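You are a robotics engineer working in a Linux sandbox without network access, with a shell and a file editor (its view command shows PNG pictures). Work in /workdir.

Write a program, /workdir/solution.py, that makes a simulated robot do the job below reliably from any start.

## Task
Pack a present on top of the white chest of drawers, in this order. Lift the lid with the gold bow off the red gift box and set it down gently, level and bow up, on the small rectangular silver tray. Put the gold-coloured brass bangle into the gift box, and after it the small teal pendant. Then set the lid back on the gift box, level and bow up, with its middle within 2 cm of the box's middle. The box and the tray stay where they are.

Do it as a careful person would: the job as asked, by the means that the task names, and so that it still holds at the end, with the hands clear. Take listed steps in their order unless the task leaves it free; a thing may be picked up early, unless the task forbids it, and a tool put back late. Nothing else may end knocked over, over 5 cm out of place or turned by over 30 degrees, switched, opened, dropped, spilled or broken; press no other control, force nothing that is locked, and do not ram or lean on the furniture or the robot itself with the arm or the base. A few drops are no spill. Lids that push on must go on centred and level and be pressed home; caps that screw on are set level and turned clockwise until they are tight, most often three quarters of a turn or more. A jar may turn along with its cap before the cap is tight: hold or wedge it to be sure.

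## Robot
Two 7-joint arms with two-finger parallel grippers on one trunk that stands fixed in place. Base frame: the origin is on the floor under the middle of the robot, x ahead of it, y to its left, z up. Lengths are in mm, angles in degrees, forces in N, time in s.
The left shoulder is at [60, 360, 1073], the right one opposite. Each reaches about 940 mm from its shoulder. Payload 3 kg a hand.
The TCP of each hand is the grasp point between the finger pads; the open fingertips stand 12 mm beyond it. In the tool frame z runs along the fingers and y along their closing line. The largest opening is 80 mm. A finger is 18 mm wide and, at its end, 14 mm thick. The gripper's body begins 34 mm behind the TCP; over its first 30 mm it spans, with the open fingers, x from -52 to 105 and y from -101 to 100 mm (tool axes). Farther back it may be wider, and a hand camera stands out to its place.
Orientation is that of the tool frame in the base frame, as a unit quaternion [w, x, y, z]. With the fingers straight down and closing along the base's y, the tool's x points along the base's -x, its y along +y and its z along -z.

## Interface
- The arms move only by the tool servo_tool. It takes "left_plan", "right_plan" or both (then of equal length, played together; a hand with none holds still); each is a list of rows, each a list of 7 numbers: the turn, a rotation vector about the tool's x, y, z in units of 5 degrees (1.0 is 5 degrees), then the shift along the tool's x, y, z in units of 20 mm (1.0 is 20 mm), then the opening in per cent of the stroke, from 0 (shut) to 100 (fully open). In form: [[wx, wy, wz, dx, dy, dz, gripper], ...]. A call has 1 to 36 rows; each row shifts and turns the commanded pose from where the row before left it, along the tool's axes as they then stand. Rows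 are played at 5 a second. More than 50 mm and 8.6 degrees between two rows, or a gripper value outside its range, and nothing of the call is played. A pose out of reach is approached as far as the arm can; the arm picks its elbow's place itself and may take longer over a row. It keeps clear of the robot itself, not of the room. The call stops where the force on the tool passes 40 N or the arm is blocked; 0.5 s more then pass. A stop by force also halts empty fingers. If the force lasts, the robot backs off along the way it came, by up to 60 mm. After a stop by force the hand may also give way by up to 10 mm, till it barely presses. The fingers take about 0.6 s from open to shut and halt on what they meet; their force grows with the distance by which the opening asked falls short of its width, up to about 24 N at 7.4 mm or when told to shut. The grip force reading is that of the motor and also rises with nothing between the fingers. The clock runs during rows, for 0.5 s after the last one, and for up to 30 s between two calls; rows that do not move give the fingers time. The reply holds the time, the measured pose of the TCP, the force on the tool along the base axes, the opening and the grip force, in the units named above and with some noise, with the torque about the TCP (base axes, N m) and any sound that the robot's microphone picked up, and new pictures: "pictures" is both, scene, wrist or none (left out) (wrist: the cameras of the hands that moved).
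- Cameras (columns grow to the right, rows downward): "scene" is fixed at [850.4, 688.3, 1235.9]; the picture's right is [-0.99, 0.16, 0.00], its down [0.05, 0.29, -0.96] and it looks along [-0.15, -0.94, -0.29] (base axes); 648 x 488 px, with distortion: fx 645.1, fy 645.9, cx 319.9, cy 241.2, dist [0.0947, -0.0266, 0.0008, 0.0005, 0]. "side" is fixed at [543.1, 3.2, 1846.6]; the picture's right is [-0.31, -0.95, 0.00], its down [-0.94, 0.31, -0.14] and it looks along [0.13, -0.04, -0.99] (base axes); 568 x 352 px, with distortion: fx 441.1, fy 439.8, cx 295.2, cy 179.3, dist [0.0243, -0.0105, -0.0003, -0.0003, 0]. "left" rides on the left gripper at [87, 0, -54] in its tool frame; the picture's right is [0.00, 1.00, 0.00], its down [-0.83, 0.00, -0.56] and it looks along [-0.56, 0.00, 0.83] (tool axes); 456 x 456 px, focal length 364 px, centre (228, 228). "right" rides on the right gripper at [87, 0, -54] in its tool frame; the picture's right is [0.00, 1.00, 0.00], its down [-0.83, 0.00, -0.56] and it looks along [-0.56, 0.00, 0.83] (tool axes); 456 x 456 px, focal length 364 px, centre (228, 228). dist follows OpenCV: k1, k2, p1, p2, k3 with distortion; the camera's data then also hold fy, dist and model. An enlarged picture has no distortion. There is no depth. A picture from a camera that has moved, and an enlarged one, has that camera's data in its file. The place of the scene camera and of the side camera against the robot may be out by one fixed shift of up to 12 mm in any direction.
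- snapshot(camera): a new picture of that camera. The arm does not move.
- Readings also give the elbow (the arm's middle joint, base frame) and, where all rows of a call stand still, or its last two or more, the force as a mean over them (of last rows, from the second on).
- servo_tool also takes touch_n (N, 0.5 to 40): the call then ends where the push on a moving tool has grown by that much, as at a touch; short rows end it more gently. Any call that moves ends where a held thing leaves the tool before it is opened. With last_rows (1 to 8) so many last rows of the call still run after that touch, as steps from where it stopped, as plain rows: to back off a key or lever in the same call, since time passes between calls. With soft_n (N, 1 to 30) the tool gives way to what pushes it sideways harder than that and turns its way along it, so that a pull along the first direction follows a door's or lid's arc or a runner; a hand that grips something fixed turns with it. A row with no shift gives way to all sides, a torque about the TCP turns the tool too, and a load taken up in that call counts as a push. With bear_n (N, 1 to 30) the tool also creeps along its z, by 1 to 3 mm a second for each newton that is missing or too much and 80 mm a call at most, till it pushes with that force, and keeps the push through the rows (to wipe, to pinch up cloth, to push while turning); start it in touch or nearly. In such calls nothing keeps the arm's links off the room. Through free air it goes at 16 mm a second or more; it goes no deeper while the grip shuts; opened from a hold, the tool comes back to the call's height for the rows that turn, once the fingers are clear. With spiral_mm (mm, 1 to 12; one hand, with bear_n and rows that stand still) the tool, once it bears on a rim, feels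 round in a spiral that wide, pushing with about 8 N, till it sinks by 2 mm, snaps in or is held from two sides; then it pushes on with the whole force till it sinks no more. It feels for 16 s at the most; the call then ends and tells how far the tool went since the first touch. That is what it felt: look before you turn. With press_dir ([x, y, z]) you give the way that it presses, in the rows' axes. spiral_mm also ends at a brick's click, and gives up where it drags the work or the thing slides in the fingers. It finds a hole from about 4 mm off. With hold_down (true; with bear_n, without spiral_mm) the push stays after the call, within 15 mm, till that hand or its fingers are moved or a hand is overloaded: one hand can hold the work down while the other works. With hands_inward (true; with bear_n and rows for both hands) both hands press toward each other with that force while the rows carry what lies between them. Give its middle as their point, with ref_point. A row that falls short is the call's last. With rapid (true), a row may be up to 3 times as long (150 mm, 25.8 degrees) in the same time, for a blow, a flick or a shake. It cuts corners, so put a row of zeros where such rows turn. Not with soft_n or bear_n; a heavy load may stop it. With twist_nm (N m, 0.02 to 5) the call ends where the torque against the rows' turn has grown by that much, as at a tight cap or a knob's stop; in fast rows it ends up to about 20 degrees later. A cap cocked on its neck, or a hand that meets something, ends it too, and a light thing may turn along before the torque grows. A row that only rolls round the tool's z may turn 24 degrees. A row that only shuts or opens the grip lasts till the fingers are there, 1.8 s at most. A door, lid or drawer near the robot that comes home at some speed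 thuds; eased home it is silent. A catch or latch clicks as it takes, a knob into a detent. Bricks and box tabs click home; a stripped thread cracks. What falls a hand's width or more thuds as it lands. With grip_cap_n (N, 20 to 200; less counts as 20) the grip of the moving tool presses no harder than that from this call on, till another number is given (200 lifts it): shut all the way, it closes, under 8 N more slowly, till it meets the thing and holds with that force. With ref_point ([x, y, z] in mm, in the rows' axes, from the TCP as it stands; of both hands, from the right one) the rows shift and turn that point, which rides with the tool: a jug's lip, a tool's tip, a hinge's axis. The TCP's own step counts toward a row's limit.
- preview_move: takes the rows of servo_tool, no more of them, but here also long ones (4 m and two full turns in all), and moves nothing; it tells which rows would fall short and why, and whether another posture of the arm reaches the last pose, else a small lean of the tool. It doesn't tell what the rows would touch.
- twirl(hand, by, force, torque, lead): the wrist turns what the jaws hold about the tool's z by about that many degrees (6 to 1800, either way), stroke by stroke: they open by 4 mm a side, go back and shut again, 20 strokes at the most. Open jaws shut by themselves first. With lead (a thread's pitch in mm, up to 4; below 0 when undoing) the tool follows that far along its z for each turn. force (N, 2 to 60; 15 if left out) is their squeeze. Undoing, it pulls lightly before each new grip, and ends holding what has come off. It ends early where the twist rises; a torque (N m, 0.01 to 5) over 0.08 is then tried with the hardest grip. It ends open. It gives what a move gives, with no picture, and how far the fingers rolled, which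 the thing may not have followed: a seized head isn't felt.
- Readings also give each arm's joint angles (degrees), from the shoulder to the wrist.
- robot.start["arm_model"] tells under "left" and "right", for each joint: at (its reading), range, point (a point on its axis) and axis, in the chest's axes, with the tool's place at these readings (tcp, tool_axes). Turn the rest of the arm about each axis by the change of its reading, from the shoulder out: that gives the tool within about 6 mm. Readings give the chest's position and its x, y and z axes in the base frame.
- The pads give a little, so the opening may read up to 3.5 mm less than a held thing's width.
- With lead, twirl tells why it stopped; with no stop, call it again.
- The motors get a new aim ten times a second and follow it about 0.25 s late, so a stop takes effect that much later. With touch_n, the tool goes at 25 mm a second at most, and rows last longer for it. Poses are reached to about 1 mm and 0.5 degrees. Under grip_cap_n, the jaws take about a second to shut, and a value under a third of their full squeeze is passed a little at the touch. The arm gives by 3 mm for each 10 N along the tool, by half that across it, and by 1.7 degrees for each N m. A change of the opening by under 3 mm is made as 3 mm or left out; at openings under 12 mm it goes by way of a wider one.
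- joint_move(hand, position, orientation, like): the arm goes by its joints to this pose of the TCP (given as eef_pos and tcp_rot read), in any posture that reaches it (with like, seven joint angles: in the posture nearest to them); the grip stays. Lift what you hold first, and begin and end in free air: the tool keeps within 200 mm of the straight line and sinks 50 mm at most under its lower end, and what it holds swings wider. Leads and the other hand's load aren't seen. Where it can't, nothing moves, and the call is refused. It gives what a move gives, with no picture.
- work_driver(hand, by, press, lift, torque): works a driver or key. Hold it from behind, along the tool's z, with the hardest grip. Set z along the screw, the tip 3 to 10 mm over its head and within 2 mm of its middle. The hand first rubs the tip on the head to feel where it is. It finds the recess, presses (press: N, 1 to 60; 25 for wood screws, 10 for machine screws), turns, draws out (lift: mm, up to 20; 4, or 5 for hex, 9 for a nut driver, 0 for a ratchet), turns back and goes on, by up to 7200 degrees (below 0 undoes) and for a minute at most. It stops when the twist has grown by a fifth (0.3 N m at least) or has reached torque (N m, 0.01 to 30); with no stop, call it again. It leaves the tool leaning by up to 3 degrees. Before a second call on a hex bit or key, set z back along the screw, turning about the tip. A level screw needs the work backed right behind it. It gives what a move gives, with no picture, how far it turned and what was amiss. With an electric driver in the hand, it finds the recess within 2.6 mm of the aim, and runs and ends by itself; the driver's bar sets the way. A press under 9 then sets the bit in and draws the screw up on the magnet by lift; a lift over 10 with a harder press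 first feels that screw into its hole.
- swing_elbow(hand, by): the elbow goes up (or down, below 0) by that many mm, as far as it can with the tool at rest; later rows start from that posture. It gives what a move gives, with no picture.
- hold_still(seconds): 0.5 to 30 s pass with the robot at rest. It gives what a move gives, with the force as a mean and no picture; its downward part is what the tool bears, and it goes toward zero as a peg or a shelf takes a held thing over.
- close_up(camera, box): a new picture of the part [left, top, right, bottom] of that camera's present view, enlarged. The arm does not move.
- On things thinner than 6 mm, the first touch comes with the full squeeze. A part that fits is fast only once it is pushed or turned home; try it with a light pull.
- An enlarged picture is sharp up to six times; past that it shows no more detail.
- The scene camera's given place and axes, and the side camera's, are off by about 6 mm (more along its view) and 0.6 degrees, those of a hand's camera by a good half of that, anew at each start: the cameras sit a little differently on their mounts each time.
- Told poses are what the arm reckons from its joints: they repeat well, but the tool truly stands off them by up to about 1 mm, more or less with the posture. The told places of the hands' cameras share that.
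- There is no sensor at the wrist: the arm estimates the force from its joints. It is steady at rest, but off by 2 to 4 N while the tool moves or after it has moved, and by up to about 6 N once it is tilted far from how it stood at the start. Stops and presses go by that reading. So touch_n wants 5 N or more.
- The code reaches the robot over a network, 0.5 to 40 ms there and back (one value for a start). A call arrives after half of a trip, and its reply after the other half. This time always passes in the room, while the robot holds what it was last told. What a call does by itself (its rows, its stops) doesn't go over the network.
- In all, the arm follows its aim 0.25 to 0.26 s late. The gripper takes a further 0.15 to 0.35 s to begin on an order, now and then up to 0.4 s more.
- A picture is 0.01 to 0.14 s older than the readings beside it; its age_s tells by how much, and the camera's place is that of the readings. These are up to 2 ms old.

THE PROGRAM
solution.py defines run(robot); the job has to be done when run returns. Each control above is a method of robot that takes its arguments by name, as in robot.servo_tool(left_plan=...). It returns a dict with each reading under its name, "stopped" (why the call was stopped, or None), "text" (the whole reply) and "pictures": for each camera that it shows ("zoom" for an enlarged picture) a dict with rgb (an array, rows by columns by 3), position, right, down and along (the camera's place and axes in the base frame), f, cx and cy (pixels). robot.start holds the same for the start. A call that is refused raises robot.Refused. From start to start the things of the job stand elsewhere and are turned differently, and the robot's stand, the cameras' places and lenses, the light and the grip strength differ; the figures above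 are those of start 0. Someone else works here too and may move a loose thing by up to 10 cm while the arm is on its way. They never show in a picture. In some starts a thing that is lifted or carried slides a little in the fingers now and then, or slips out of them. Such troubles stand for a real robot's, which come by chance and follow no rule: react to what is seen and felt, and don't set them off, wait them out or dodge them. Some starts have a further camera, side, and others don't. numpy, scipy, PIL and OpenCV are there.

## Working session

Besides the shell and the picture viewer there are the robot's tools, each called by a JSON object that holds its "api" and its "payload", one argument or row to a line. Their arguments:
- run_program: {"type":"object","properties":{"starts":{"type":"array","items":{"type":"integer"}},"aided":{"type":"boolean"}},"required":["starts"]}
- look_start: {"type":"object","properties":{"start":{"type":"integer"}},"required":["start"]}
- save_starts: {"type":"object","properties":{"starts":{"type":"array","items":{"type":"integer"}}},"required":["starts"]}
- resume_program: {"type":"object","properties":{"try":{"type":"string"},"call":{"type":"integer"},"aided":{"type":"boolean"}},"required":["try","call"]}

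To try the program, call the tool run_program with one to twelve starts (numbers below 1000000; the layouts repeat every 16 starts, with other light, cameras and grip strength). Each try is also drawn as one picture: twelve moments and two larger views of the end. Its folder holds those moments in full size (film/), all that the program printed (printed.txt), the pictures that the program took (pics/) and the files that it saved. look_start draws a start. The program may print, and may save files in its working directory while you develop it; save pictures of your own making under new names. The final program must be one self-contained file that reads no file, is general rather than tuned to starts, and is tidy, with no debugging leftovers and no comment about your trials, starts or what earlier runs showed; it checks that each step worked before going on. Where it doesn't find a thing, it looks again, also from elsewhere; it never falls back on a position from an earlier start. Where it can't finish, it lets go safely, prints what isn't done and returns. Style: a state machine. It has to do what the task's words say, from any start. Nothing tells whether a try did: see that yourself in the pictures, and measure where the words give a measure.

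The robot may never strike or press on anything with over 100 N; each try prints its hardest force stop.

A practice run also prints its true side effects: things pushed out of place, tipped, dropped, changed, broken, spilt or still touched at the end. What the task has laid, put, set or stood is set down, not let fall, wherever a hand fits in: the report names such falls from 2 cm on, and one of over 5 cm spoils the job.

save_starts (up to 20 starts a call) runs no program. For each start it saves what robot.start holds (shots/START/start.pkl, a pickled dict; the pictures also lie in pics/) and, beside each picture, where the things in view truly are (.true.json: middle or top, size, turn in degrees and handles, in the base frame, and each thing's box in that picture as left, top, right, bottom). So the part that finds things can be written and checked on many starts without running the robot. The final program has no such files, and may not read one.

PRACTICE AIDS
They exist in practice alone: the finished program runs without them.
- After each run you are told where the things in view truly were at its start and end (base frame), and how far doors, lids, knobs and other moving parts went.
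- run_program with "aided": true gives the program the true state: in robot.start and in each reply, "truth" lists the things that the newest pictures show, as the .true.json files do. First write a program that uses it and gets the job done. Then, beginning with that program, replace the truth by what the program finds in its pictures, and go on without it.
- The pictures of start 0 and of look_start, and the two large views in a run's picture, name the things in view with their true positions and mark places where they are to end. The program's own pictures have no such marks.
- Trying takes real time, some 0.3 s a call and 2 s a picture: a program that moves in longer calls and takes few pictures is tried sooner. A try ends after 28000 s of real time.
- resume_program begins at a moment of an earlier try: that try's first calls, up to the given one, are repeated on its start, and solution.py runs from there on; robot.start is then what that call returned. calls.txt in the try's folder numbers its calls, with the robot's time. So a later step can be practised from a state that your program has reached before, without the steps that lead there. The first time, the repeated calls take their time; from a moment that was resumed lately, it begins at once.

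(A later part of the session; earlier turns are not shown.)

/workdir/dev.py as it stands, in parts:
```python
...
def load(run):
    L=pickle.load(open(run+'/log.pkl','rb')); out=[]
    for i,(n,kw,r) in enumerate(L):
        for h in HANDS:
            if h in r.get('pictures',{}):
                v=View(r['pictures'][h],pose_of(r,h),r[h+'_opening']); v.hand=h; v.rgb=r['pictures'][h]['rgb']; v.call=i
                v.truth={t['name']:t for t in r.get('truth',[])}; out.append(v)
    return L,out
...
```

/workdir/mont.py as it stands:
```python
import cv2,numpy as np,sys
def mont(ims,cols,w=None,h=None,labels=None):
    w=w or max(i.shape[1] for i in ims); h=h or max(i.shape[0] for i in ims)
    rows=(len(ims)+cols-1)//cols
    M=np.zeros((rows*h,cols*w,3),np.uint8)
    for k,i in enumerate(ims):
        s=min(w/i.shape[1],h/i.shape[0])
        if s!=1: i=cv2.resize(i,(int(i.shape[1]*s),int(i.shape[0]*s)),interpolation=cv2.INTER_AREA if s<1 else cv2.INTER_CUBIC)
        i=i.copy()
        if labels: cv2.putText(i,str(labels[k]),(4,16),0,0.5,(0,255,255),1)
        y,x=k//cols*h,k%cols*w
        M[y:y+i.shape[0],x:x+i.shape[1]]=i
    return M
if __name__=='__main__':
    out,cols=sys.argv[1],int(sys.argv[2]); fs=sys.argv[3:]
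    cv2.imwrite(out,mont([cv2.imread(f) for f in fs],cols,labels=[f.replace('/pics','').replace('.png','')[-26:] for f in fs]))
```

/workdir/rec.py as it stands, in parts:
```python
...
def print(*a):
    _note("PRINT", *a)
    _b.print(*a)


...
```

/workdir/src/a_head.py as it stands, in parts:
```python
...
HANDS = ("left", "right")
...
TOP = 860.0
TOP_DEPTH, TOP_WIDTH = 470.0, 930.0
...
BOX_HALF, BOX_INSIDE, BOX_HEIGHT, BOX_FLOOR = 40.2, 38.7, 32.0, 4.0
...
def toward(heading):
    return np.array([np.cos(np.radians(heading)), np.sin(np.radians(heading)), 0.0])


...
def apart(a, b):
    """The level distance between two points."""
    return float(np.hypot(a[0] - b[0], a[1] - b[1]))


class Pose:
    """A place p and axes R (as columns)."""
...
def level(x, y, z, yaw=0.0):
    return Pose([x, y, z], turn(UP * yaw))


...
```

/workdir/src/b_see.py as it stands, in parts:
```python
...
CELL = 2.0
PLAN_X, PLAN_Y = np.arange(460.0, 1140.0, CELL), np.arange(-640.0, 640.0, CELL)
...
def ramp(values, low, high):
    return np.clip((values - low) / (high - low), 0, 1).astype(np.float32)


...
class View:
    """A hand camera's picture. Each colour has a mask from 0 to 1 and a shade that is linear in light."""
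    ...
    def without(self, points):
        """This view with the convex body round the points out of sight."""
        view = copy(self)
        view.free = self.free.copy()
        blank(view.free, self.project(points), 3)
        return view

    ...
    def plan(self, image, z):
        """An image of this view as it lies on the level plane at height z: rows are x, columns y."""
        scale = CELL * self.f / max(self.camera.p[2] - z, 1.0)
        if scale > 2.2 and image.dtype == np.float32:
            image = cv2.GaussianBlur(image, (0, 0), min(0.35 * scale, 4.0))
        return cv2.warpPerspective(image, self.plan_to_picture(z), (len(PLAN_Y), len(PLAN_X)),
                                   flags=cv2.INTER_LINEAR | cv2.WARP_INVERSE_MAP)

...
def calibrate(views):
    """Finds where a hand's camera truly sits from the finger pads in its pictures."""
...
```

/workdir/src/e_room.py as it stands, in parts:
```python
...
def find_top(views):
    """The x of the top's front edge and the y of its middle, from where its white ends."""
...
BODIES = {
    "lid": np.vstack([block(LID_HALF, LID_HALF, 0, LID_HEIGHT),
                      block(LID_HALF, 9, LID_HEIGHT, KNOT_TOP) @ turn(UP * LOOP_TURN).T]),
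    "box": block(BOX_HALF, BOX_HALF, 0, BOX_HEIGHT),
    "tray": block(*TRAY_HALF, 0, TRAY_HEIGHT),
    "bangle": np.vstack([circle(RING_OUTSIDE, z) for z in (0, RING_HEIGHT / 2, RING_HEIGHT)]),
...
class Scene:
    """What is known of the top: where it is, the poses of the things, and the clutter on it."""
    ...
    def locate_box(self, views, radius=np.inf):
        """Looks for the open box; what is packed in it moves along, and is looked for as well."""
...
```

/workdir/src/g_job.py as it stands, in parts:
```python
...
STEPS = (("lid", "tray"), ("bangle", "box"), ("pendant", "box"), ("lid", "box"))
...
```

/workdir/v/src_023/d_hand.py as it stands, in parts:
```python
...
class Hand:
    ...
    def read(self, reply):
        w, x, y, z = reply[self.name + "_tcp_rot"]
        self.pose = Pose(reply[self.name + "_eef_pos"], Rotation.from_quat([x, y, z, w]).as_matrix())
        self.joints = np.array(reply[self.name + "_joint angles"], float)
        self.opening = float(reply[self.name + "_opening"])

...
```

```bash
cd /workdir && cat src/b_see.py
```

```text
# ---------------------------------------------------------------- pictures

CELL = 2.0
PLAN_X, PLAN_Y = np.arange(460.0, 1140.0, CELL), np.arange(-640.0, 640.0, CELL)
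MOUNT = Pose([87.0, 0.0, -54.0], np.array([[0, 1, 0], [-0.8271, 0, -0.5621], [-0.5621, 0, 0.8271]]).T)


def ramp(values, low, high):
    return np.clip((values - low) / (high - low), 0, 1).astype(np.float32)


def sample(image, uv):
    """The image's values at the pixels uv, which have the shape (rows, columns, 2)."""
    return cv2.remap(image, uv.astype(np.float32), None, cv2.INTER_LINEAR, borderMode=cv2.BORDER_CONSTANT)


def blank(image, uv, border):
    """Clears the convex hull of the pixels uv, and a border round it."""
    hull = cv2.convexHull(np.round(np.clip(uv, -5000, 5000)).astype(np.int32))
    cv2.fillConvexPoly(image, hull, 0)
    cv2.polylines(image, [hull], True, 0, 2 * border + 1)


class View:
    """A hand camera's picture. Each colour has a mask from 0 to 1 and a shade that is linear in light."""

    def __init__(self, picture, tool, opening, mount=MOUNT):
        self.tool, self.opening = tool, opening
        self.f, self.centre = picture["f"], np.array([picture["cx"], picture["cy"]]) - 0.5
        rgb = cv2.GaussianBlur(np.asarray(picture["rgb"], np.float32), (0, 0), 0.7)
        r, g, b = cv2.split(rgb / self._white(rgb))
        high, low = np.maximum(np.maximum(r, g), b), np.minimum(np.minimum(r, g), b)
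        self.light = (r + g + b) / 3
        red = ramp((r - np.maximum(g, b)) / (r + 0.05), 0.25, 0.55)
        gold = ramp((np.minimum(r, g) - b) / (g + 0.05), 0.12, 0.42)
        teal = ramp((g - r - np.maximum(b - 1.25 * g, 0)) / (g + 0.05), 0.12, 0.4)
        dark = 1 - ramp(self.light, 0.3, 0.6)
        self.mask = {"red": red, "gold": gold, "teal": teal, "dark": dark,
                     "rim": ramp((r - g) / (r + 0.05), 0.05, 0.45) * (1 - gold),
                     "wrap": ramp((r - b) / (r + 0.05), 0.2, 0.55), "ribbon": gold,
                     "thing": np.maximum(ramp((high - low) / (high + 0.05), 0.15, 0.35),
                                         1 - ramp(self.light, 0.3, 0.5))}
        self.shade = {"rim": r - g, "gold": r - b, "wrap": r - b, "ribbon": g - b, "teal": g - r, "dark": -self.light}
        self.aim(mount)

    @staticmethod
    def _white(rgb):
        """The colour of the white top: the usual colour of the light, nearly grey pixels."""
        pixels = rgb[::4, ::4].reshape(-1, 3)
        grey = pixels[pixels.min(1) >= 0.62 * pixels.max(1)]
        grey = grey if len(grey) > 200 else pixels
        light = grey.sum(1)
        return np.maximum(np.median(grey[light >= 0.6 * np.percentile(light, 90)], 0), 1)

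    def aim(self, mount):
        """Sets the camera on this mount and marks the pixels that the fingers leave free."""
        self.camera = self.tool @ mount
        self.free = np.ones(self.light.shape, np.float32)
        inner = self.opening / 2
        tip = corners((-FINGER_HALF, FINGER_HALF), (inner, inner + FINGER_THICK), (PAD_BACK, FINGER_TIP))
        root = np.vstack([corners((-10, 10), (inner + 8, inner + FINGER_THICK), (PAD_BACK,)),
                          corners((-12, 12), (inner + 10, inner + 27), (-22, -34))])
        for part, side in product((tip, root), (1, -1)):
            blank(self.free, self.project(self.tool(part * [1, side, 1])), 3)

    def without(self, points):
        """This view with the convex body round the points out of sight."""
        view = copy(self)
        view.free = self.free.copy()
        blank(view.free, self.project(points), 3)
        return view

    def project(self, points, camera=None):
        camera = camera or self.camera
        local = (points - camera.p) @ camera.R
        return self.centre + self.f * local[..., :2] / np.maximum(local[..., 2:], 1.0)

    def plan_to_picture(self, z):
        """The homography from (column, row) of the plan at height z to the picture."""
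        lens = np.array([[self.f, 0, self.centre[0]], [0, self.f, self.centre[1]], [0, 0, 1]])
        origin = np.array([PLAN_X[0], PLAN_Y[0], z]) - self.camera.p
        return lens @ self.camera.R.T @ np.column_stack([[0, CELL, 0], [CELL, 0, 0], origin])

    def plan(self, image, z):
        """An image of this view as it lies on the level plane at height z: rows are x, columns y."""
        scale = CELL * self.f / max(self.camera.p[2] - z, 1.0)
        if scale > 2.2 and image.dtype == np.float32:
            image = cv2.GaussianBlur(image, (0, 0), min(0.35 * scale, 4.0))
        return cv2.warpPerspective(image, self.plan_to_picture(z), (len(PLAN_Y), len(PLAN_X)),
                                   flags=cv2.INTER_LINEAR | cv2.WARP_INVERSE_MAP)

    def values(self, image, points):
        """An image's values at those of the points that are in sight."""
        uv = self.project(points)[None]
        return sample(image, uv)[sample(self.free, uv) > 0.9]


# ---------------------------------------------------------------- fitting outlines to edges

# How many pixels from where it is expected an edge is sought, round by round.
NEAR, USUAL, FAR = (5, 3, 2, 2), (12, 8, 5, 3, 2, 2), (30, 22, 16, 12, 8, 5, 3, 2, 2)


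class Edge(namedtuple("Edge", "points normals colour")):
    """Points of a body at which a colour ends, with the picture's directions that lead out of it."""

    def where(self, keep):
        return Edge(self.points[keep], self.normals[keep], self.colour)


def outline(vertices, uv, colour, spacing=5.0, hole=False):
    """Points on the outline of a convex body whose vertices lie at uv, with normals away from colour."""
    ring = cv2.convexHull(uv.astype(np.float32), returnPoints=False).ravel()
    ring = np.append(ring, ring[0])
    sides = np.diff(uv[ring], axis=0)
    run = np.concatenate([[0], np.cumsum(np.linalg.norm(sides, axis=1))])
    at = np.linspace(0, run[-1], int(np.clip(run[-1] / spacing, 24, 160)), endpoint=False) + 1e-3
    k = np.searchsorted(run, at) - 1
    length = (run[k + 1] - run[k])[:, None]
    points = vertices[ring[k]] + (vertices[ring[k + 1]] - vertices[ring[k]]) * (at - run[k])[:, None] / length
    normals = sides[k, ::-1] * [1, -1] / length
    return Edge(points, -normals if hole else normals, colour)


def find_edges(view, colour, uv, normals, reach):
    """How far along each normal the colour ends, and whether it clearly does."""
    t = np.arange(-reach - 3, reach + 3.1, 0.5)
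    line = uv[:, None] + t[:, None] * normals[:, None]
    mask, shade = sample(view.mask[colour], line), sample(view.shade[colour], line)
    drop = (mask[:, :-6] - mask[:, 6:]) * (sample(view.free, line)[:, 3:-3] > 0.9)
    best = 3 + np.argmax((drop * np.exp(-0.5 * (t[3:-3] / (reach + 1)) ** 2))[:, 3:-3], 1)
    rows = np.arange(len(uv))[:, None]
    near = best[:, None] + 3 + np.arange(-4, 5)
    slope = np.maximum(shade[rows, near - 1] - shade[rows, near + 1], 1e-4) ** 2
    return (slope * t[near]).sum(1) / slope.sum(1), drop[rows[:, 0], best] > 0.22


def nudged(pose, step):
    return Pose(pose.p + step[:3], turn(step[3:]) @ pose.R)


def fit_pose(pose, views, edges_of, project, spread, reaches):
    """Moves pose until its edges lie on those in the views; spread tells how far it is likely to be off.

    Gives the pose, the share of the edge points in sight that agree with it, and the share in sight.
    """
    first, spread = pose, np.array(spread, float)
    agreed = in_sight = 0.0
    for reach in reaches:
        rows, gaps, seen, most = [], [], 0, 0.0
        for view in views:
            count = total = 0
            for edge in edges_of(view, pose):
                uv = project(view, pose, edge.points)
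                free = sample(view.free, uv[None])[0] > 0.9 if len(uv) else np.zeros(0, bool)
                total, count = total + len(uv), count + free.sum()
                if not free.any():
                    continue
                points, normals, uv = edge.points[free], edge.normals[free], uv[free]
                gap, clear = find_edges(view, edge.colour, uv, normals, reach)
                slopes = [((project(view, nudged(pose, 0.1 * unit), points) - uv) * normals).sum(1) / 0.1
                          for unit in np.eye(6)]
                rows.append(np.array(slopes).T[clear])
                gaps.append(gap[clear])
            seen, most = seen + count, max(most, count / max(total, 1))
        if sum(map(len, gaps)) < 12:
            return pose, 0.0, most
        J, gap = np.vstack(rows), np.concatenate(gaps)
        drift = np.concatenate([pose.p - first.p, turn_of(pose.R @ first.R.T)])
        step, scale = np.zeros(6), max(0.6, reach / 4)
        for _ in range(6):
            weight = 0.25 / scale ** 2 / (1 + ((gap - J @ step) / scale) ** 2)
            step = np.linalg.solve(J.T @ (J * weight[:, None]) + np.diag(spread ** -2),
                                   J.T @ (weight * gap) - drift / spread ** 2)
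        pose = nudged(pose, step)
        agreed, in_sight = float(np.sum(np.abs(gap - J @ step) < 1.5) / seen), most
    return pose, agreed, in_sight


def pad_edges(view, mount):
    """The outlines of both dark finger pads but for their grooved inner faces."""
    edges = []
    for side in (1, -1):
        inner = view.opening / 2
        pad = np.array([(x, side * y, z) for x, z in PAD_PROFILE for y in (inner, inner + PAD_THICK)])
        edge = outline(pad, view.project(pad, mount), "dark", 3.0)
        edges.append(edge.where(np.abs(edge.points[:, 1]) > inner + 2))
    return edges


def calibrate(views):
    """Finds where a hand's camera truly sits from the finger pads in its pictures."""
    def contrast(mount, edges):
        total = 0.0
        for view, edge in edges:
            uv = view.project(edge.points, mount)
            sides = sample(view.mask["dark"], np.stack([uv - 3 * edge.normals, uv + 3 * edge.normals]))
            total += np.sum(sides[0] - sides[1])
        return total

    for view in views:
        view.free[:] = 1
    edges = [(view, edge) for view in views for edge in pad_edges(view, MOUNT)]
    shifts = np.arange(-9, 9.1, 1.5)
    rough = max((MOUNT.moved(MOUNT.R @ shift) for shift in product(shifts, shifts, shifts[::2])),
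                key=lambda mount: contrast(mount, edges))
    mount, agreed, _ = fit_pose(rough, views, pad_edges, lambda view, m, points: view.project(points, m),
                                (4, 4, 4, 0.1, 0.1, 0.1), (6, 4, 3, 2))
    mount = mount if agreed > 0.3 else MOUNT
    for view in views:
        view.aim(mount)
    return mount


# ---------------------------------------------------------------- the things' looks

def rounded_square(half, radius, z):
    arc = circle(radius, z, 16)
    centres = [(1, 1), (-1, 1), (-1, -1), (1, -1)]
    return np.vstack([arc[np.arange(4 * k, 4 * k + 5) % 16] + np.array([*centre, 0]) * (half - radius)
                      for k, centre in enumerate(centres)])


LID_SHAPE = np.vstack([rounded_square(LID_HALF, LID_ROUND, 0.0)] + [
    rounded_square(LID_HALF - inset, LID_ROUND - inset, LID_HEIGHT - drop)
    for inset, drop in (LID_BEVEL * (1 - toward(angle)[:2]) for angle in (0, 22, 45, 67, 90))])
RIBBON = corners((-RIBBON_HALF, RIBBON_HALF), (-40, 40), (LID_HEIGHT + 0.4,))
LOOPS = np.array([(along * x, y, z) for along in (1, -1) for y in (-9.5, 9.5) for x, z in
                  ((30, KNOT_TOP + 1), (46, 46), (46, LID_HEIGHT))]) @ turn(UP * LOOP_TURN).T
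LID_FACE = corners(np.linspace(-36, 36, 9), np.linspace(-36, 36, 9), (LID_HEIGHT,))
LOOP_RIMS = np.array([(along * x, y, z) for along in (1, -1) for y in (-7, 7) for x, z in
                      ((24, 50.5), (29, 51), (34, 50), (39, 47.5), (43, 44))]) @ turn(UP * LOOP_TURN).T
BOX_SHAPE = np.vstack([rounded_square(BOX_HALF, 2.5, z) for z in (0.0, BOX_HEIGHT - 0.5)])
BOX_MOUTH = rounded_square(BOX_INSIDE, 0.5, BOX_HEIGHT)
RING_SHAPE = np.vstack([circle(RING_OUTSIDE - 1.2 * u * u, RING_HEIGHT * (1 + u) / 2)
                        for u in (-1, -0.5, 0, 0.5, 1)])
EYE = circle(3.2, DISC_HEIGHT / 2, 12) + [EYE_REACH - 4.2, 0, 0]
DISC_SHAPE = np.vstack([circle(DISC_RADIUS, z, 32) for z in (0.0, DISC_HEIGHT)])
DISC_FACE = circle(FACE_RADIUS, DISC_HEIGHT - 1, 32)


def lid_edges(view, pose):
    return [outline(LID_SHAPE, view.project(pose(LID_SHAPE)), "wrap")]


def within(uv, others):
    """Which of the pixels uv lie in the convex hull of the others."""
    hull = cv2.convexHull(others.astype(np.float32))
    return np.array([cv2.pointPolygonTest(hull, (float(u), float(v)), False) > 0 for u, v in uv], bool)


def held_lid_edges(view, pose):
    """The red parts of the lid's outline and the ribbon's edges, where the bow's loops don't hide them."""
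    body = outline(LID_SHAPE, view.project(pose(LID_SHAPE)), "rim")
    ribbon = outline(RIBBON, view.project(pose(RIBBON)), "ribbon")
    edges = body.where(np.abs(body.points[:, 0]) > RIBBON_HALF + 2), ribbon.where(np.abs(ribbon.points[:, 1]) < 39.5)
    return [edge.where(~within(view.project(pose(edge.points)), view.project(pose(LOOPS)))) for edge in edges]


def box_edges(view, pose):
    return [outline(BOX_SHAPE, view.project(pose(BOX_SHAPE)), "rim"),
            outline(BOX_MOUTH, view.project(pose(BOX_MOUTH)), "rim", hole=True)]


def bangle_edges(view, pose):
    """The outer outline, and the hole: what the two inner rims leave open of each other."""
    edges = [outline(RING_SHAPE, view.project(pose(RING_SHAPE)), "gold", 4.0)]
    rims = [circle(RING_INSIDE, z) for z in (0.0, RING_HEIGHT)]
    for rim, other in (rims, rims[::-1]):
        edge = outline(rim, view.project(pose(rim)), "gold", 4.0, hole=True)
        edges.append(edge.where(within(view.project(pose(edge.points)), view.project(pose(other)))))
    return edges


def pendant_edges(view, pose):
    return [outline(DISC_FACE, view.project(pose(DISC_FACE)), "teal", 3.0)]


def pendant_back_edges(view, pose):
    return [outline(DISC_SHAPE, view.project(pose(DISC_SHAPE)), "gold", 3.0)]


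def band(inner, outer):
    """A ring-shaped kernel for the plan."""
    r = np.arange(-int(outer / CELL), int(outer / CELL) + 1) * CELL
    radius = np.hypot(*np.meshgrid(r, r))
    return ((radius >= inner) & (radius <= outer)).astype(np.float32)


# cues: (colour, kernel, weight), which add up to a rough score on the plan at each of the heights over
# the top; tests: (colour, points, least share, most share); spread: how far a rough pose may be off.
Looks = namedtuple("Looks", "edges cues least face heights yaws tests spread")
LOOSE, LEVEL, LYING = (10, 10, 10, 8, 8, 15), (10, 10, 6, 0.02, 0.02, 15), (10, 10, 0.4, 0.02, 0.02, 15)
LOOKS = {
    "lid": Looks(lid_edges, [("red", band(20, 44), 1.0), ("gold", band(0, 12), 0.4)], 0.6, LID_HEIGHT,
                 (LID_SEAT, 28.0), (0, 22, 45, 67), [("wrap", LID_FACE, 0.5, 1)], LOOSE),
    "box": Looks(box_edges, [("rim", band(38, 54), 4.0), ("red", band(0, 32), -4.0)], 0.2, BOX_HEIGHT - 4,
                 (0.0,), (0, 15, 30, 45, 60, 75), [("red", circle(25, BOX_HEIGHT), 0, 0.3)], LYING),
    "bangle": Looks(bangle_edges, [("gold", band(29, 36), 1.5), ("gold", band(0, 22), -1.0),
                                   ("gold", band(42, 48), -1.0)], 0.25, RING_HEIGHT / 2,
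                    (0.0, 14.0, 30.0), (0,), [], LOOSE),
    "pendant": Looks(pendant_edges, [("teal", band(0, 10), 1.0), ("teal", band(16, 22), -2.0)], 0.4, DISC_HEIGHT,
                     (0.0, 30.0), (0,), [("teal", circle(7, DISC_HEIGHT), 0.4, 1)], LEVEL),
    "pendant's back": Looks(pendant_back_edges, [("gold", band(0, 11), 1.0), ("gold", band(17, 23), -2.0)], 0.5,
                            DISC_HEIGHT, (0.0,), (0,), [("gold", circle(7, DISC_HEIGHT), 0.5, 1),
                                                        ("gold", circle(19, DISC_HEIGHT), 0, 0.25)], LYING),
}


def fit_thing(edges, pose, views, spread, reaches=USUAL):
    return fit_pose(pose, views, edges, lambda view, at, points: view.project(at(points)), spread, reaches)


def colour_share(views, colour, points):
    """How much of a colour there is at the points in sight, and how many they are."""
    values = np.concatenate([view.values(view.mask[colour], points) for view in views])
    return float(values.sum()) / max(len(values), 1), len(values)


def mean_under(image, free, kernel):
    """The mean of image under the kernel where enough of that is in sight."""
    kernel = (kernel / kernel.sum()).astype(np.float32)
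    seen = cv2.filter2D(free, -1, kernel, borderType=cv2.BORDER_CONSTANT)
    return cv2.filter2D(image * free, -1, kernel, borderType=cv2.BORDER_CONSTANT) / np.maximum(seen, 0.6)


def guesses(name, views, allowed):
    """Rough places of a thing, best first."""
    looks, found = LOOKS[name], []
    for view, height in product(views, looks.heights):
        z = TOP + height + looks.face
        free = view.plan(view.free, z)
        score = allowed * sum(weight * mean_under(view.plan(view.mask[colour], z), free, kernel)
                              for colour, kernel, weight in looks.cues)
        for _ in range(2):
            i, j = np.unravel_index(np.argmax(score), score.shape)
            if score[i, j] > looks.least:
                found.append((score[i, j], np.array([PLAN_X[i], PLAN_Y[j], TOP + height])))
            cv2.circle(score, (int(j), int(i)), 20, 0, -1)
    places = []
    for _, place in sorted(found, key=lambda item: -item[0]):
        if all(np.linalg.norm(place - other) > 12 for other in places):
            places.append(place)
    return places[:5]


def looks_right(name, pose, views):
    return (-12 < pose.p[2] - TOP < 60 and pose.tilt < 60
            and all(least <= colour_share(views, colour, pose(points))[0] <= most
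                    for colour, points, least, most in LOOKS[name].tests))


def turned_to_fit(name, pose, views):
    """Turns the lid's x axis along its loops, and the pendant's toward its eye."""
    if name == "lid":
        across = pose @ level(0, 0, 0, 90)
        (gold, count), (gold_across, count_across) = (colour_share(views, "gold", option(LOOP_RIMS))
                                                      for option in (pose, across))
        return across if gold_across > gold and count_across > 0.75 * count else pose
    if name == "pendant":
        return max((pose @ level(0, 0, 0, angle) for angle in range(0, 360, 5)),
                   key=lambda option: sum(view.values(view.shade["gold"], option(EYE)).sum() for view in views))
    return pose


def starts_for(name, views, allowed, hint):
    if hint:
        yield hint
    for place in guesses(name, views, allowed):
        yield from (level(*place, yaw) for yaw in LOOKS[name].yaws)


def find_thing(name, views, allowed, rest_at, hint=None):
    """The pose of a thing in the views, or None. It is taken to lie level at the height that rest_at gives
    for its place, unless the views speak against that."""
    looks, best, best_share = LOOKS[name], None, 0.45 if len(views) == 1 else 0.35
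    for start in starts_for(name, views, allowed, hint):
        pose, share, in_sight = fit_thing(looks.edges, start, views, looks.spread)
        rest = rest_at(pose.p)
        flat, flat_share, _ = fit_thing(looks.edges, level(*pose.p[:2], rest, pose.yaw), views, LYING, NEAR)
        benefit = 0.25 if abs(rest - pose.p[2]) < 6 and pose.tilt < 6 else 0.05
        if flat_share > share - benefit and abs(flat.p[2] - rest) < 4:
            pose, share = flat.at_height(rest), max(share, flat_share)
        if share > best_share and in_sight > 0.3 and looks_right(name, pose, views):
            best, best_share = pose, share
            if share > 0.7:
                break
    return best


TRAY_RIM_LEVEL = TOP + TRAY_HEIGHT - 2


def tray_cues(view):
    """Plans at the height of the tray's rim: where the view sees, sharp lines, and what is coloured or dark."""
    flat = np.log(view.plan(view.light, TRAY_RIM_LEVEL) + 0.1)
    free = cv2.erode(view.plan(view.free, TRAY_RIM_LEVEL), np.ones((3, 3)))
    busy = ramp(np.hypot(cv2.Sobel(flat, -1, 1, 0), cv2.Sobel(flat, -1, 0, 1)), 0.15, 0.9)
    return np.array([free, free * busy, free * view.plan(view.mask["thing"], TRAY_RIM_LEVEL)])


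def tray_is_gone(pose, view):
    """Whether the view shows that the tray's rim is no longer where this pose has it."""
    free, busy, _ = tray_cues(view)
    points = corners(np.arange(-62, 63, 4), np.arange(-42, 43, 4), (0,))
    rim = pose(points[np.any(np.abs(points[:, :2]) == np.subtract(TRAY_HALF, 3), 1)])
    uv = ((rim[:, 1::-1] - [PLAN_Y[0], PLAN_X[0]]) / CELL)[None]
    in_sight = sample(cv2.erode(free, np.ones((5, 5))), uv) > 0.9
    return in_sight.mean() > 0.15 and sample(cv2.dilate(busy, np.ones((5, 5))), uv)[in_sight].mean() < 0.55


def find_tray(views, allowed):
    """The tray: a rectangle of its size with four busy sides, plain round them and with no colour inside."""
    margin = 44
    window = tuple(slice(max(k.min() - margin, 0), k.max() + margin) for k in np.nonzero(allowed))
    seen, busy, colour = (cue[window] for cue in sum(map(tray_cues, views)))
    busy, colour, free = busy / np.maximum(seen, 1), colour / np.maximum(seen, 1), np.minimum(seen, 1)
    r = np.arange(-margin, margin + 1) * CELL
    x, y = np.meshgrid(r, r, indexing="ij")
    best, best_score = None, 0.23
    for yaw in range(0, 180, 4):
        c, s, _ = toward(yaw)
        along, across = c * x + s * y, c * y - s * x
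        u, v = np.abs(along) - TRAY_HALF[0], np.abs(across) - TRAY_HALF[1]
        ends, flanks, edge = (np.abs(u + 3) < 4) & (v < -6), (np.abs(v + 3) < 4) & (u < -6), np.maximum(u, v)
        sides = ends & (along > 0), ends & (along < 0), flanks & (across > 0), flanks & (across < 0)
        score = allowed[window] * (np.min([mean_under(busy, free, side) for side in sides], 0)
                                   - mean_under(busy, free, np.abs(edge - 9) < 3)
                                   - ramp(mean_under(colour, free, edge < -14), 0.25, 0.8))
        i, j = np.unravel_index(np.argmax(score), score.shape)
        if score[i, j] > best_score:
            best, best_score = level(PLAN_X[window[0]][i], PLAN_Y[window[1]][j], TOP, yaw), score[i, j]
    return best
```

```bash
cd /workdir && cat pic.py replay.py; grep -n "pictures\|STATE" runs/026_start131/trace.txt | sed -n 1,50p | cut -c1-150; ls runs/026_start131/pics | head -60
```

```text
import pickle,sys,cv2,numpy as np
from mont import mont
# pic.py cols scale crop run:call ...
cols,sc=int(sys.argv[1]),float(sys.argv[2]); crop=eval(sys.argv[3]); ims=[];C={}
for a in sys.argv[4:]:
    run,c=a.split(':'); L=C.setdefault(run,None) or pickle.load(open('runs/%s/log.pkl'%run,'rb')); C[run]=L
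    P=L[int(c)][2]['pictures']; im=list(P.values())[0]['rgb'][...,::-1]
    if crop: im=im[crop[1]:crop[3],crop[0]:crop[2]]
    ims.append(cv2.resize(np.ascontiguousarray(im),None,fx=sc,fy=sc,interpolation=cv2.INTER_CUBIC))
cv2.imwrite('v/a.png',mont(ims,cols,labels=[a[-12:] for a in sys.argv[4:]]))
# replay(run, upto): runs the run's own solution against its log; gives the namespace and the packer as it stood
import pickle,os,tempfile
class Stop(BaseException): pass
def replay(run,upto,own=True,stop_at=None):
    L=pickle.load(open(run+'/log.pkl','rb')); src=open(run+'/solution.py' if own else 'solution.py').read()
    src=src.split('\nimport builtins as _b')[0]; ns={}; exec(src,ns)
    class Rob:
        Refused=type('R',(Exception,),{}); start=L[0][2]; k=0
        def servo_tool(s,**kw):
            if s.k>=upto: raise Stop
            s.k+=1; return L[s.k][2]
    rob=Rob(); P=ns['Packer'](rob)
    if stop_at:
        f=getattr(ns['Packer'],stop_at)
        def g(s,*a):
            if rob.k>=upto: raise Stop
            return f(s,*a)
        setattr(ns['Packer'],stop_at,g)
    try: P.run()
    except Stop: pass
    return ns,P,L
5:STATE survey 0
26:STATE choose 0
28:STATE approach 0
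37:STATE grasp 0
44:STATE carry 0
48:STATE set_down 0
57:STATE check 0
62:STATE choose 0
64:STATE approach 1
74:STATE grasp 1
81:STATE carry 1
87:STATE set_aside 1
92:STATE survey 1
117:STATE choose 1
119:STATE approach 1
129:STATE grasp 1
136:STATE carry 1
142:STATE set_aside 1
147:STATE survey 1
172:STATE choose 1
174:STATE approach 1
184:STATE grasp 1
191:STATE carry 1
197:STATE set_aside 1
203:STATE survey 1
227:STATE choose 1
229:STATE approach 1
239:STATE grasp 1
246:STATE carry 1
252:STATE set_aside 1
257:STATE survey 1
281:STATE choose 1
283:STATE approach 1
293:STATE grasp 1
300:STATE carry 1
306:STATE set_aside 1
311:STATE survey 1
335:STATE choose 1
337:STATE approach 1
347:STATE grasp 1
354:STATE carry 1
355:STATE set_aside 1
361:STATE survey 1
386:STATE choose 1
388:STATE approach 1
398:STATE grasp 1
405:STATE carry 1
411:STATE set_aside 1
416:STATE survey 1
440:STATE choose 1
000_left.json
000_left.png
000_right.json
000_right.png
000_scene.json
000_scene.png
000_side.json
000_side.png
009_left.json
009_left.png
012_left.json
012_left.png
014_left.json
014_left.png
019_right.json
019_right.png
021_right.json
021_right.png
024_right.json
024_right.png
030_right.json
030_right.png
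034_right.json
034_right.png
040_right.json
040_right.png
043_right.json
043_right.png
046_right.json
046_right.png
055_right.json
055_right.png
060_right.json
060_right.png
064_right.json
064_right.png
070_right.json
070_right.png
074_right.json
074_right.png
087_left.json
087_left.png
089_left.json
089_left.png
092_left.json
092_left.png
097_right.json
097_right.png
099_right.json
099_right.png
101_right.json
101_right.png
108_right.json
108_right.png
111_right.json
111_right.png
117_right.json
117_right.png
121_right.json
121_right.png
```

```bash
cd /workdir && python3 pic.py 3 1 None 026_start131:74 026_start131:97 026_start131:99 026_start131:101 026_start131:92 026_start131:121
```

```text
Traceback (most recent call last):
  File "/workdir/pic.py", line 7, in <module>
    P=L[int(c)][2]['pictures']; im=list(P.values())[0]['rgb'][...,::-1]
                                   ~~~~~~~~~~~~~~~~^^^
IndexError: list index out of range
```

View /workdir/v/a.png

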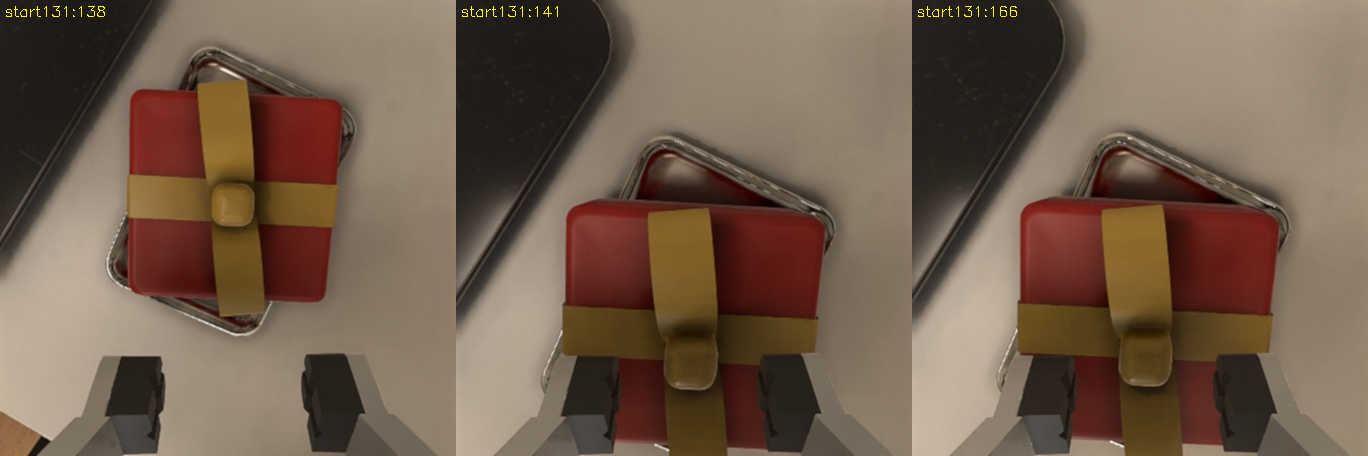

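```bash
cd /workdir && python3 -c "
import cv2
from mont import mont
n=['074_right','092_left','097_right','099_right','101_right','121_right']
cv2.imwrite('v/a.png',mont([cv2.imread('runs/026_start131/pics/%s.png'%k) for k in n],3,labels=n))"; cat rec.py
```

```text
import builtins as _b, traceback as _tb, time as _t
_LOG = open("trace.txt", "w")
Pose.__repr__ = lambda self: "[%.1f, %.1f, %.1f] yaw %.1f tilt %.1f" % (*self.p, wrap(self.yaw), self.tilt)


def _note(*a):
    _b.print(*a, file=_LOG, flush=True)


def print(*a):
    _note("PRINT", *a)
    _b.print(*a)


class _Recorder:
    def __init__(self, robot):
        self._r, self.start, self.Refused = robot, robot.start, robot.Refused
        self.log = [("start", {}, robot.start)]

    def __getattr__(self, name):
        def call(**kw):
            reply = getattr(self._r, name)(**kw)
            self.log.append((name, kw, reply))
            h = kw.get("hand") or ("left" if "left_plan" in kw else "right")
            _note("      #%d %s t=%.0f n=%d %s op %.1f F%s q%s %s%s" % (
                len(self.log) - 1, h[0], reply["time_s"], len(kw.get(h + "_plan", "")), reply[h + "_eef_pos"], reply[h + "_opening"],
                [round(x) for x in reply[h + "_ft_force"]], [round(x) for x in reply[h + "_joint angles"]],
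                "PIC " if reply.get("pictures") else "", "STOP " + reply["stopped"] if reply["stopped"] else ""))
            if reply.get("truth") and reply.get("pictures"):
                _note("        truth", [(t["name"].split()[-1], t.get("centre"), t.get("yaw"), t.get("foot_top_z")) for t in reply["truth"]
                                 if t["name"] in ("box lid", "gift box", "brass bangle", "teal resin pendant")])
            return reply
        return call


def _wrap(cls, name, after):
    f = getattr(cls, name)

    def g(self, *a, **k):
        if after is None:
            _note("STATE", name, self.step)
        r = f(self, *a, **k)
        if after:
            _note("   ", name, after(self, a, r))
        return r
    setattr(cls, name, g)


for _n in "survey choose approach draw_nearer grasp carry set_down check set_aside recover search finish give_up".split():
    _wrap(Packer, _n, None)
_fits = []
_fit0 = fit_thing


def fit_thing(*a):
    r = _fit0(*a)
    _fits.append(r)
    return r


def _last(n=2):
    out = "nfit %d " % len(_fits) + " | ".join("%s %.2f %.2f" % f for f in _fits[-n:])
    _fits.clear()
    return out


_wrap(Scene, "locate", lambda s, a, r: "%s -> %s   %s" % (a[0], r, _last()))
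_wrap(Packer, "still_held", lambda s, a, r: "%s held %s   %s" % (r, s.held.p.round(1), _last()))
_bt = best_transfer


def best_transfer(scene, hands, name, *a):
    r = _bt(scene, hands, name, *a)
    t = r and scene.poses[name] @ r.grip
    _note("    plan", name, r and "%s score %.0f lean %.0f head %.0f" % (r.hand.name, r.score, 180 - t.tilt, wrap(tool_heading(t))))
    return r


def run(robot):
    import pickle
    r = _Recorder(robot)
    resumed = robot.start["time_s"] > 5
    if resumed:
        _note("resumed", list(robot.start))
        z = [[0, 0, 0, 0, 0, 0, 100]]
        r.start = {**robot.start, **robot.servo_tool(left_plan=z, right_plan=z, pictures="wrist")}
        if "arm_model" not in r.start:
            r.start["arm_model"] = pickle.load(open("/workdir/runs/014_start52/log.pkl", "rb"))[0][2]["arm_model"]
        r.log[0] = ("start", {}, r.start)
    p = Packer(r)
    if resumed:
        for h in p.hands:
            h.easy_posture = h.joints
        p.unfold = p.survey
    try:
        p.run()
    except Exception:
        _note(_tb.format_exc())
        raise
    finally:
        pickle.dump(r.log, open("log.pkl", "wb"))
```

View /workdir/v/a.png

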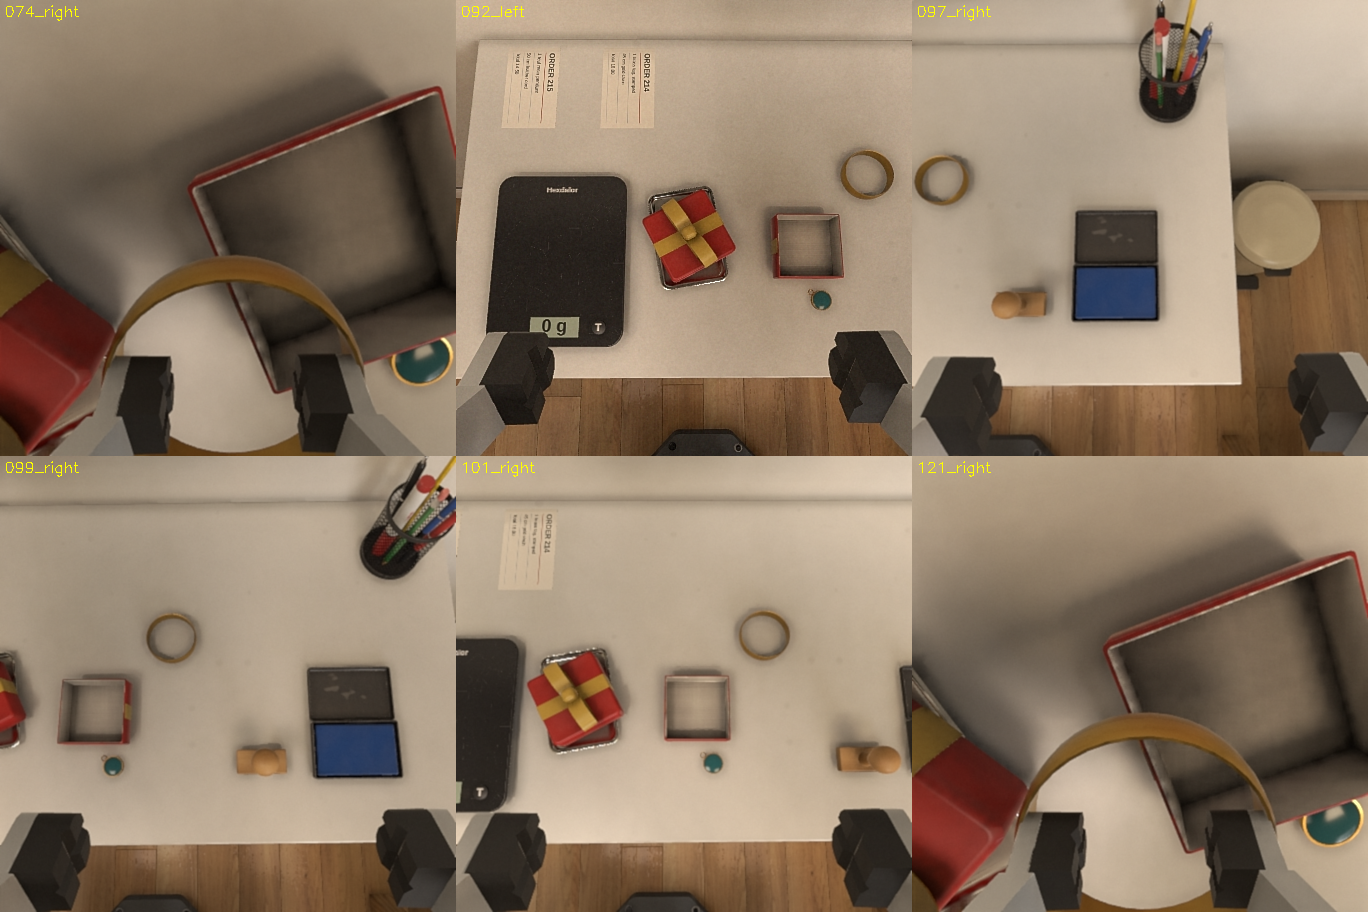

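```bash
cd /workdir && cat > mkbox.py <<'EOF'
# collects (views, box pose, lid pose) from the logged runs
import pickle,re,glob,os,sys,numpy as np
src=''.join(open(f).read() for f in sorted(glob.glob('src/*.py'))); ns={}; exec(src,ns); globals().update(ns)
def tool(r,h):
    w,x,y,z=r[h+'_tcp_rot']; return Pose(r[h+'_eef_pos'],Rotation.from_quat([x,y,z,w]).as_matrix())
out=[]
for run in sorted(glob.glob('runs/0[12]*_start*')):
    if int(run.split('/')[1][:3])<17 or not os.path.exists(run+'/log.pkl'): continue
    L=pickle.load(open(run+'/log.pkl','rb'))
    if L[0][2]['time_s']>5: continue
    T=open(run+'/trace.txt').read().split('\n'); pics=[]; state=None; lid=None; items=[]
    for l in T:
        m=re.match(r'\s+#(\d+) (\w) .*PIC',l)
        if m: pics.append((int(m[1]),'left' if m[2]=='l' else 'right'))
        if l.startswith('STATE'): state=l.split()[1]; step=int(l.split()[2])
        m=re.match(r'\s+locate lid -> \[(.*?)\] yaw (\S+)',l)
        if m: lid=(*map(float,m[1].split(',')),float(m[2]))
        m=re.match(r'\s+still_held True held \[(.*?)\].*?\| \[(.*?)\] yaw (\S+)',l)
        if m: held=(*map(float,m[2].split(',')),float(m[3]))
        m=re.match(r'\s+locate box -> (None|\[(.*?)\] yaw (\S+))',l)
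        if m:
            box=None if m[1]=='None' else (*map(float,m[2].split(',')),float(m[3]))
            items.append((state,step,pics[-6:] if state=='survey' else pics[-1:],box,lid,held if state=='carry' else None))
    if not items: continue
    mounts={}
    for h in HANDS:
        own=[k for k,hh in pics[:6] if hh==h]
        vs=[View(L[k][2]['pictures'][h],tool(L[k][2],h),L[k][2][h+'_opening']) for k in [0]+own]
        m=calibrate(vs); mounts[h]=(m.p,m.R)
    sv=[View(L[k][2]['pictures'][h],tool(L[k][2],h),L[k][2][h+'_opening'],Pose(*mounts[h])) for k,h in pics[:6]]
    top=find_top(sv)
    for state,step,ks,box,lid,held in items:
        vs=[]
        for k,h in ks:
            r=L[k][2]; t=tool(r,h); P=r['pictures'][h]
            vs.append(({q:P[q] for q in('rgb','f','cx','cy')},(t.p,t.R),r[h+'_opening'],mounts[h]))
        out.append(dict(run=run,k=ks[-1][0],state=state,step=step,views=vs,box=box,lid=lid,held=held,top=top))
    print(run,len(items),flush=True)
pickle.dump(out,open('/tmp/boxset.pkl','wb'))
import collections; print(collections.Counter((o['state'],o['box'] is not None) for o in out))
EOF
time python3 mkbox.py | tail -3; du -sh /tmp/boxset.pkl; df -h /workdir | tail -1
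```

```text
/dev/vda        252G  6.6G   75G   9% /Traceback (most recent call last):
  File "/workdir/mkbox.py", line 23, in <module>
    items.append((state,step,pics[-6:] if state=='survey' else pics[-1:],box,lid,held if state=='carry' else None))
                                                                                 ^^^^
NameError: name 'held' is not defined. Did you mean: 'help'?

real	0m0.509s
user	0m0.608s
sys	0m0.062s
du: cannot access '/tmp/boxset.pkl': No such file or directory
```

```bash
cd /workdir && sed -i 's/lid=None; items=\[\]/lid=held=None; items=[]/; s/\[:3\])<17/[:3])<19/' mkbox.py && time python3 mkbox.py | tail -3; du -sh /tmp/boxset.pkl; grep -c "still_held" runs/019*/trace.txt | head -3
```

```text
runs/026_start129 5
runs/026_start131 27
Counter({('carry', True): 155, ('check', True): 89, ('survey', False): 28, ('carry', False): 24, ('survey', True): 23})
342M	/tmp/boxset.pkl
runs/019_start67/trace.txt:19
runs/019_start72/trace.txt:12
real	0m32.286s
user	0m30.334s
sys	0m2.093s
```

```bash
cd /workdir && cat > tb.py <<'EOF'
import pickle,glob,sys,time,numpy as np
src=''.join(open(f).read() for f in sorted(glob.glob((sys.argv[1] if len(sys.argv)>1 else 'src')+'/*.py'))); ns={}; exec(src,ns); globals().update(ns)
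D=pickle.load(open('/tmp/boxset.pkl','rb'))
def views(o):
    vs=[View(p,Pose(*t),op,Pose(*m)) for p,t,op,m in o['views']]
    if o['held']:
        nm=STEPS[o['step']][0]; vs=[v.without(level(*o['held'])(BODIES[nm])) for v in vs]
    return vs
def scene(o):
    s=Scene.__new__(Scene); s.front,s.middle=o['top']
    s.on_top=np.outer((PLAN_X>s.front)&(PLAN_X<s.front+TOP_DEPTH),np.abs(PLAN_Y-s.middle)<TOP_WIDTH/2).astype(np.float32)
    s.poses={}; s.face_down=False
    if o['lid'] and not (o['held'] and o['step']==3): s.poses['lid']=level(*o['lid'])
    return s
if __name__=='__main__':
    import collections; C=collections.Counter(); rng=np.random.default_rng(0); t0=time.time()
    for i,o in enumerate(D):
        if o['run'].endswith('026_start131') and o['k']>200: continue
        s=scene(o); b=o['box']
        a=rng.uniform(0,360)
        s.poses['box']=level(*(np.array(b[:3] if b else (800,0,860))+80*toward(a)),rng.uniform(0,90))
        p=s.locate_box(views(o),np.inf if len(o['views'])>1 or not b else 140)
        res='none' if p is None else 'new' if b is None else 'ok' if apart(p.p,b)<2.5 else 'WRONG'
        C[o['state'],o['step']==3,b is not None,res]+=1
        if res!='ok': print(i,o['run'],o['k'],o['state'],o['step'],b,res,p and (p.p.round(1),round(p.yaw)),flush=True)
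    for k in sorted(C): print(k,C[k])
    print(time.time()-t0)
EOF
cp -r src v/src_026; OMP_NUM_THREADS=1 python3 tb.py v/src_026 > /tmp/tb_old.txt 2>&1; tail -22 /tmp/tb_old.txt; grep -c none /tmp/tb_old.txt
```

```text
285 runs/026_start125 107 check 2 (792.7, -23.6, 860.0, 4.8) none None
292 runs/026_start131 58 carry 1 None none None
293 runs/026_start131 81 survey 1 None none None
294 runs/026_start131 97 carry 1 None none None
295 runs/026_start131 120 survey 1 None none None
296 runs/026_start131 136 carry 1 None none None
297 runs/026_start131 159 survey 1 None none None
298 runs/026_start131 175 carry 1 None none None
299 runs/026_start131 197 survey 1 None none None
('carry', False, False, 'none') 15
('carry', False, True, 'WRONG') 1
('carry', False, True, 'none') 32
('carry', False, True, 'ok') 58
('carry', True, True, 'ok') 64
('check', False, True, 'WRONG') 1
('check', False, True, 'none') 41
('check', False, True, 'ok') 47
('survey', False, False, 'new') 3
('survey', False, False, 'none') 15
('survey', False, True, 'ok') 17
('survey', True, True, 'ok') 6
86.89192771911621
107
```

```bash
cd /workdir && cat > tb2.py <<'EOF'
import sys; sys.argv=sys.argv[:1]
from tb import *
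from mont import mont
ims=[]
idx=[292,293,285]+[i for i,o in enumerate(D) if o['state']=='carry' and o['step']==1][::14]+[i for i,o in enumerate(D) if o['state']=='check'][::14]
for i in idx[:15]:
    o=D[i]; v=views(o)[-1]; z=TOP+BOX_HEIGHT-1
    b=o['box'] or (734,-89)
    r,c=int((b[0]-PLAN_X[0])/CELL),int((b[1]-PLAN_Y[0])/CELL)
    m=v.plan(v.mask['rim'],z); f=v.plan(v.free,z)
    im=np.dstack([0.5*(1-f),m*f,ramp(m,0.05,0.3)*f])[r-45:r+45,c-45:c+45][::-1,::-1]
    ims.append(cv2.resize((255*im).astype(np.uint8),None,fx=3,fy=3,interpolation=0))
cv2.imwrite('v/a.png',mont(ims,5,labels=[str(i) for i in idx[:15]]))
EOF
python3 tb2.py
```

```text
(no output)
```

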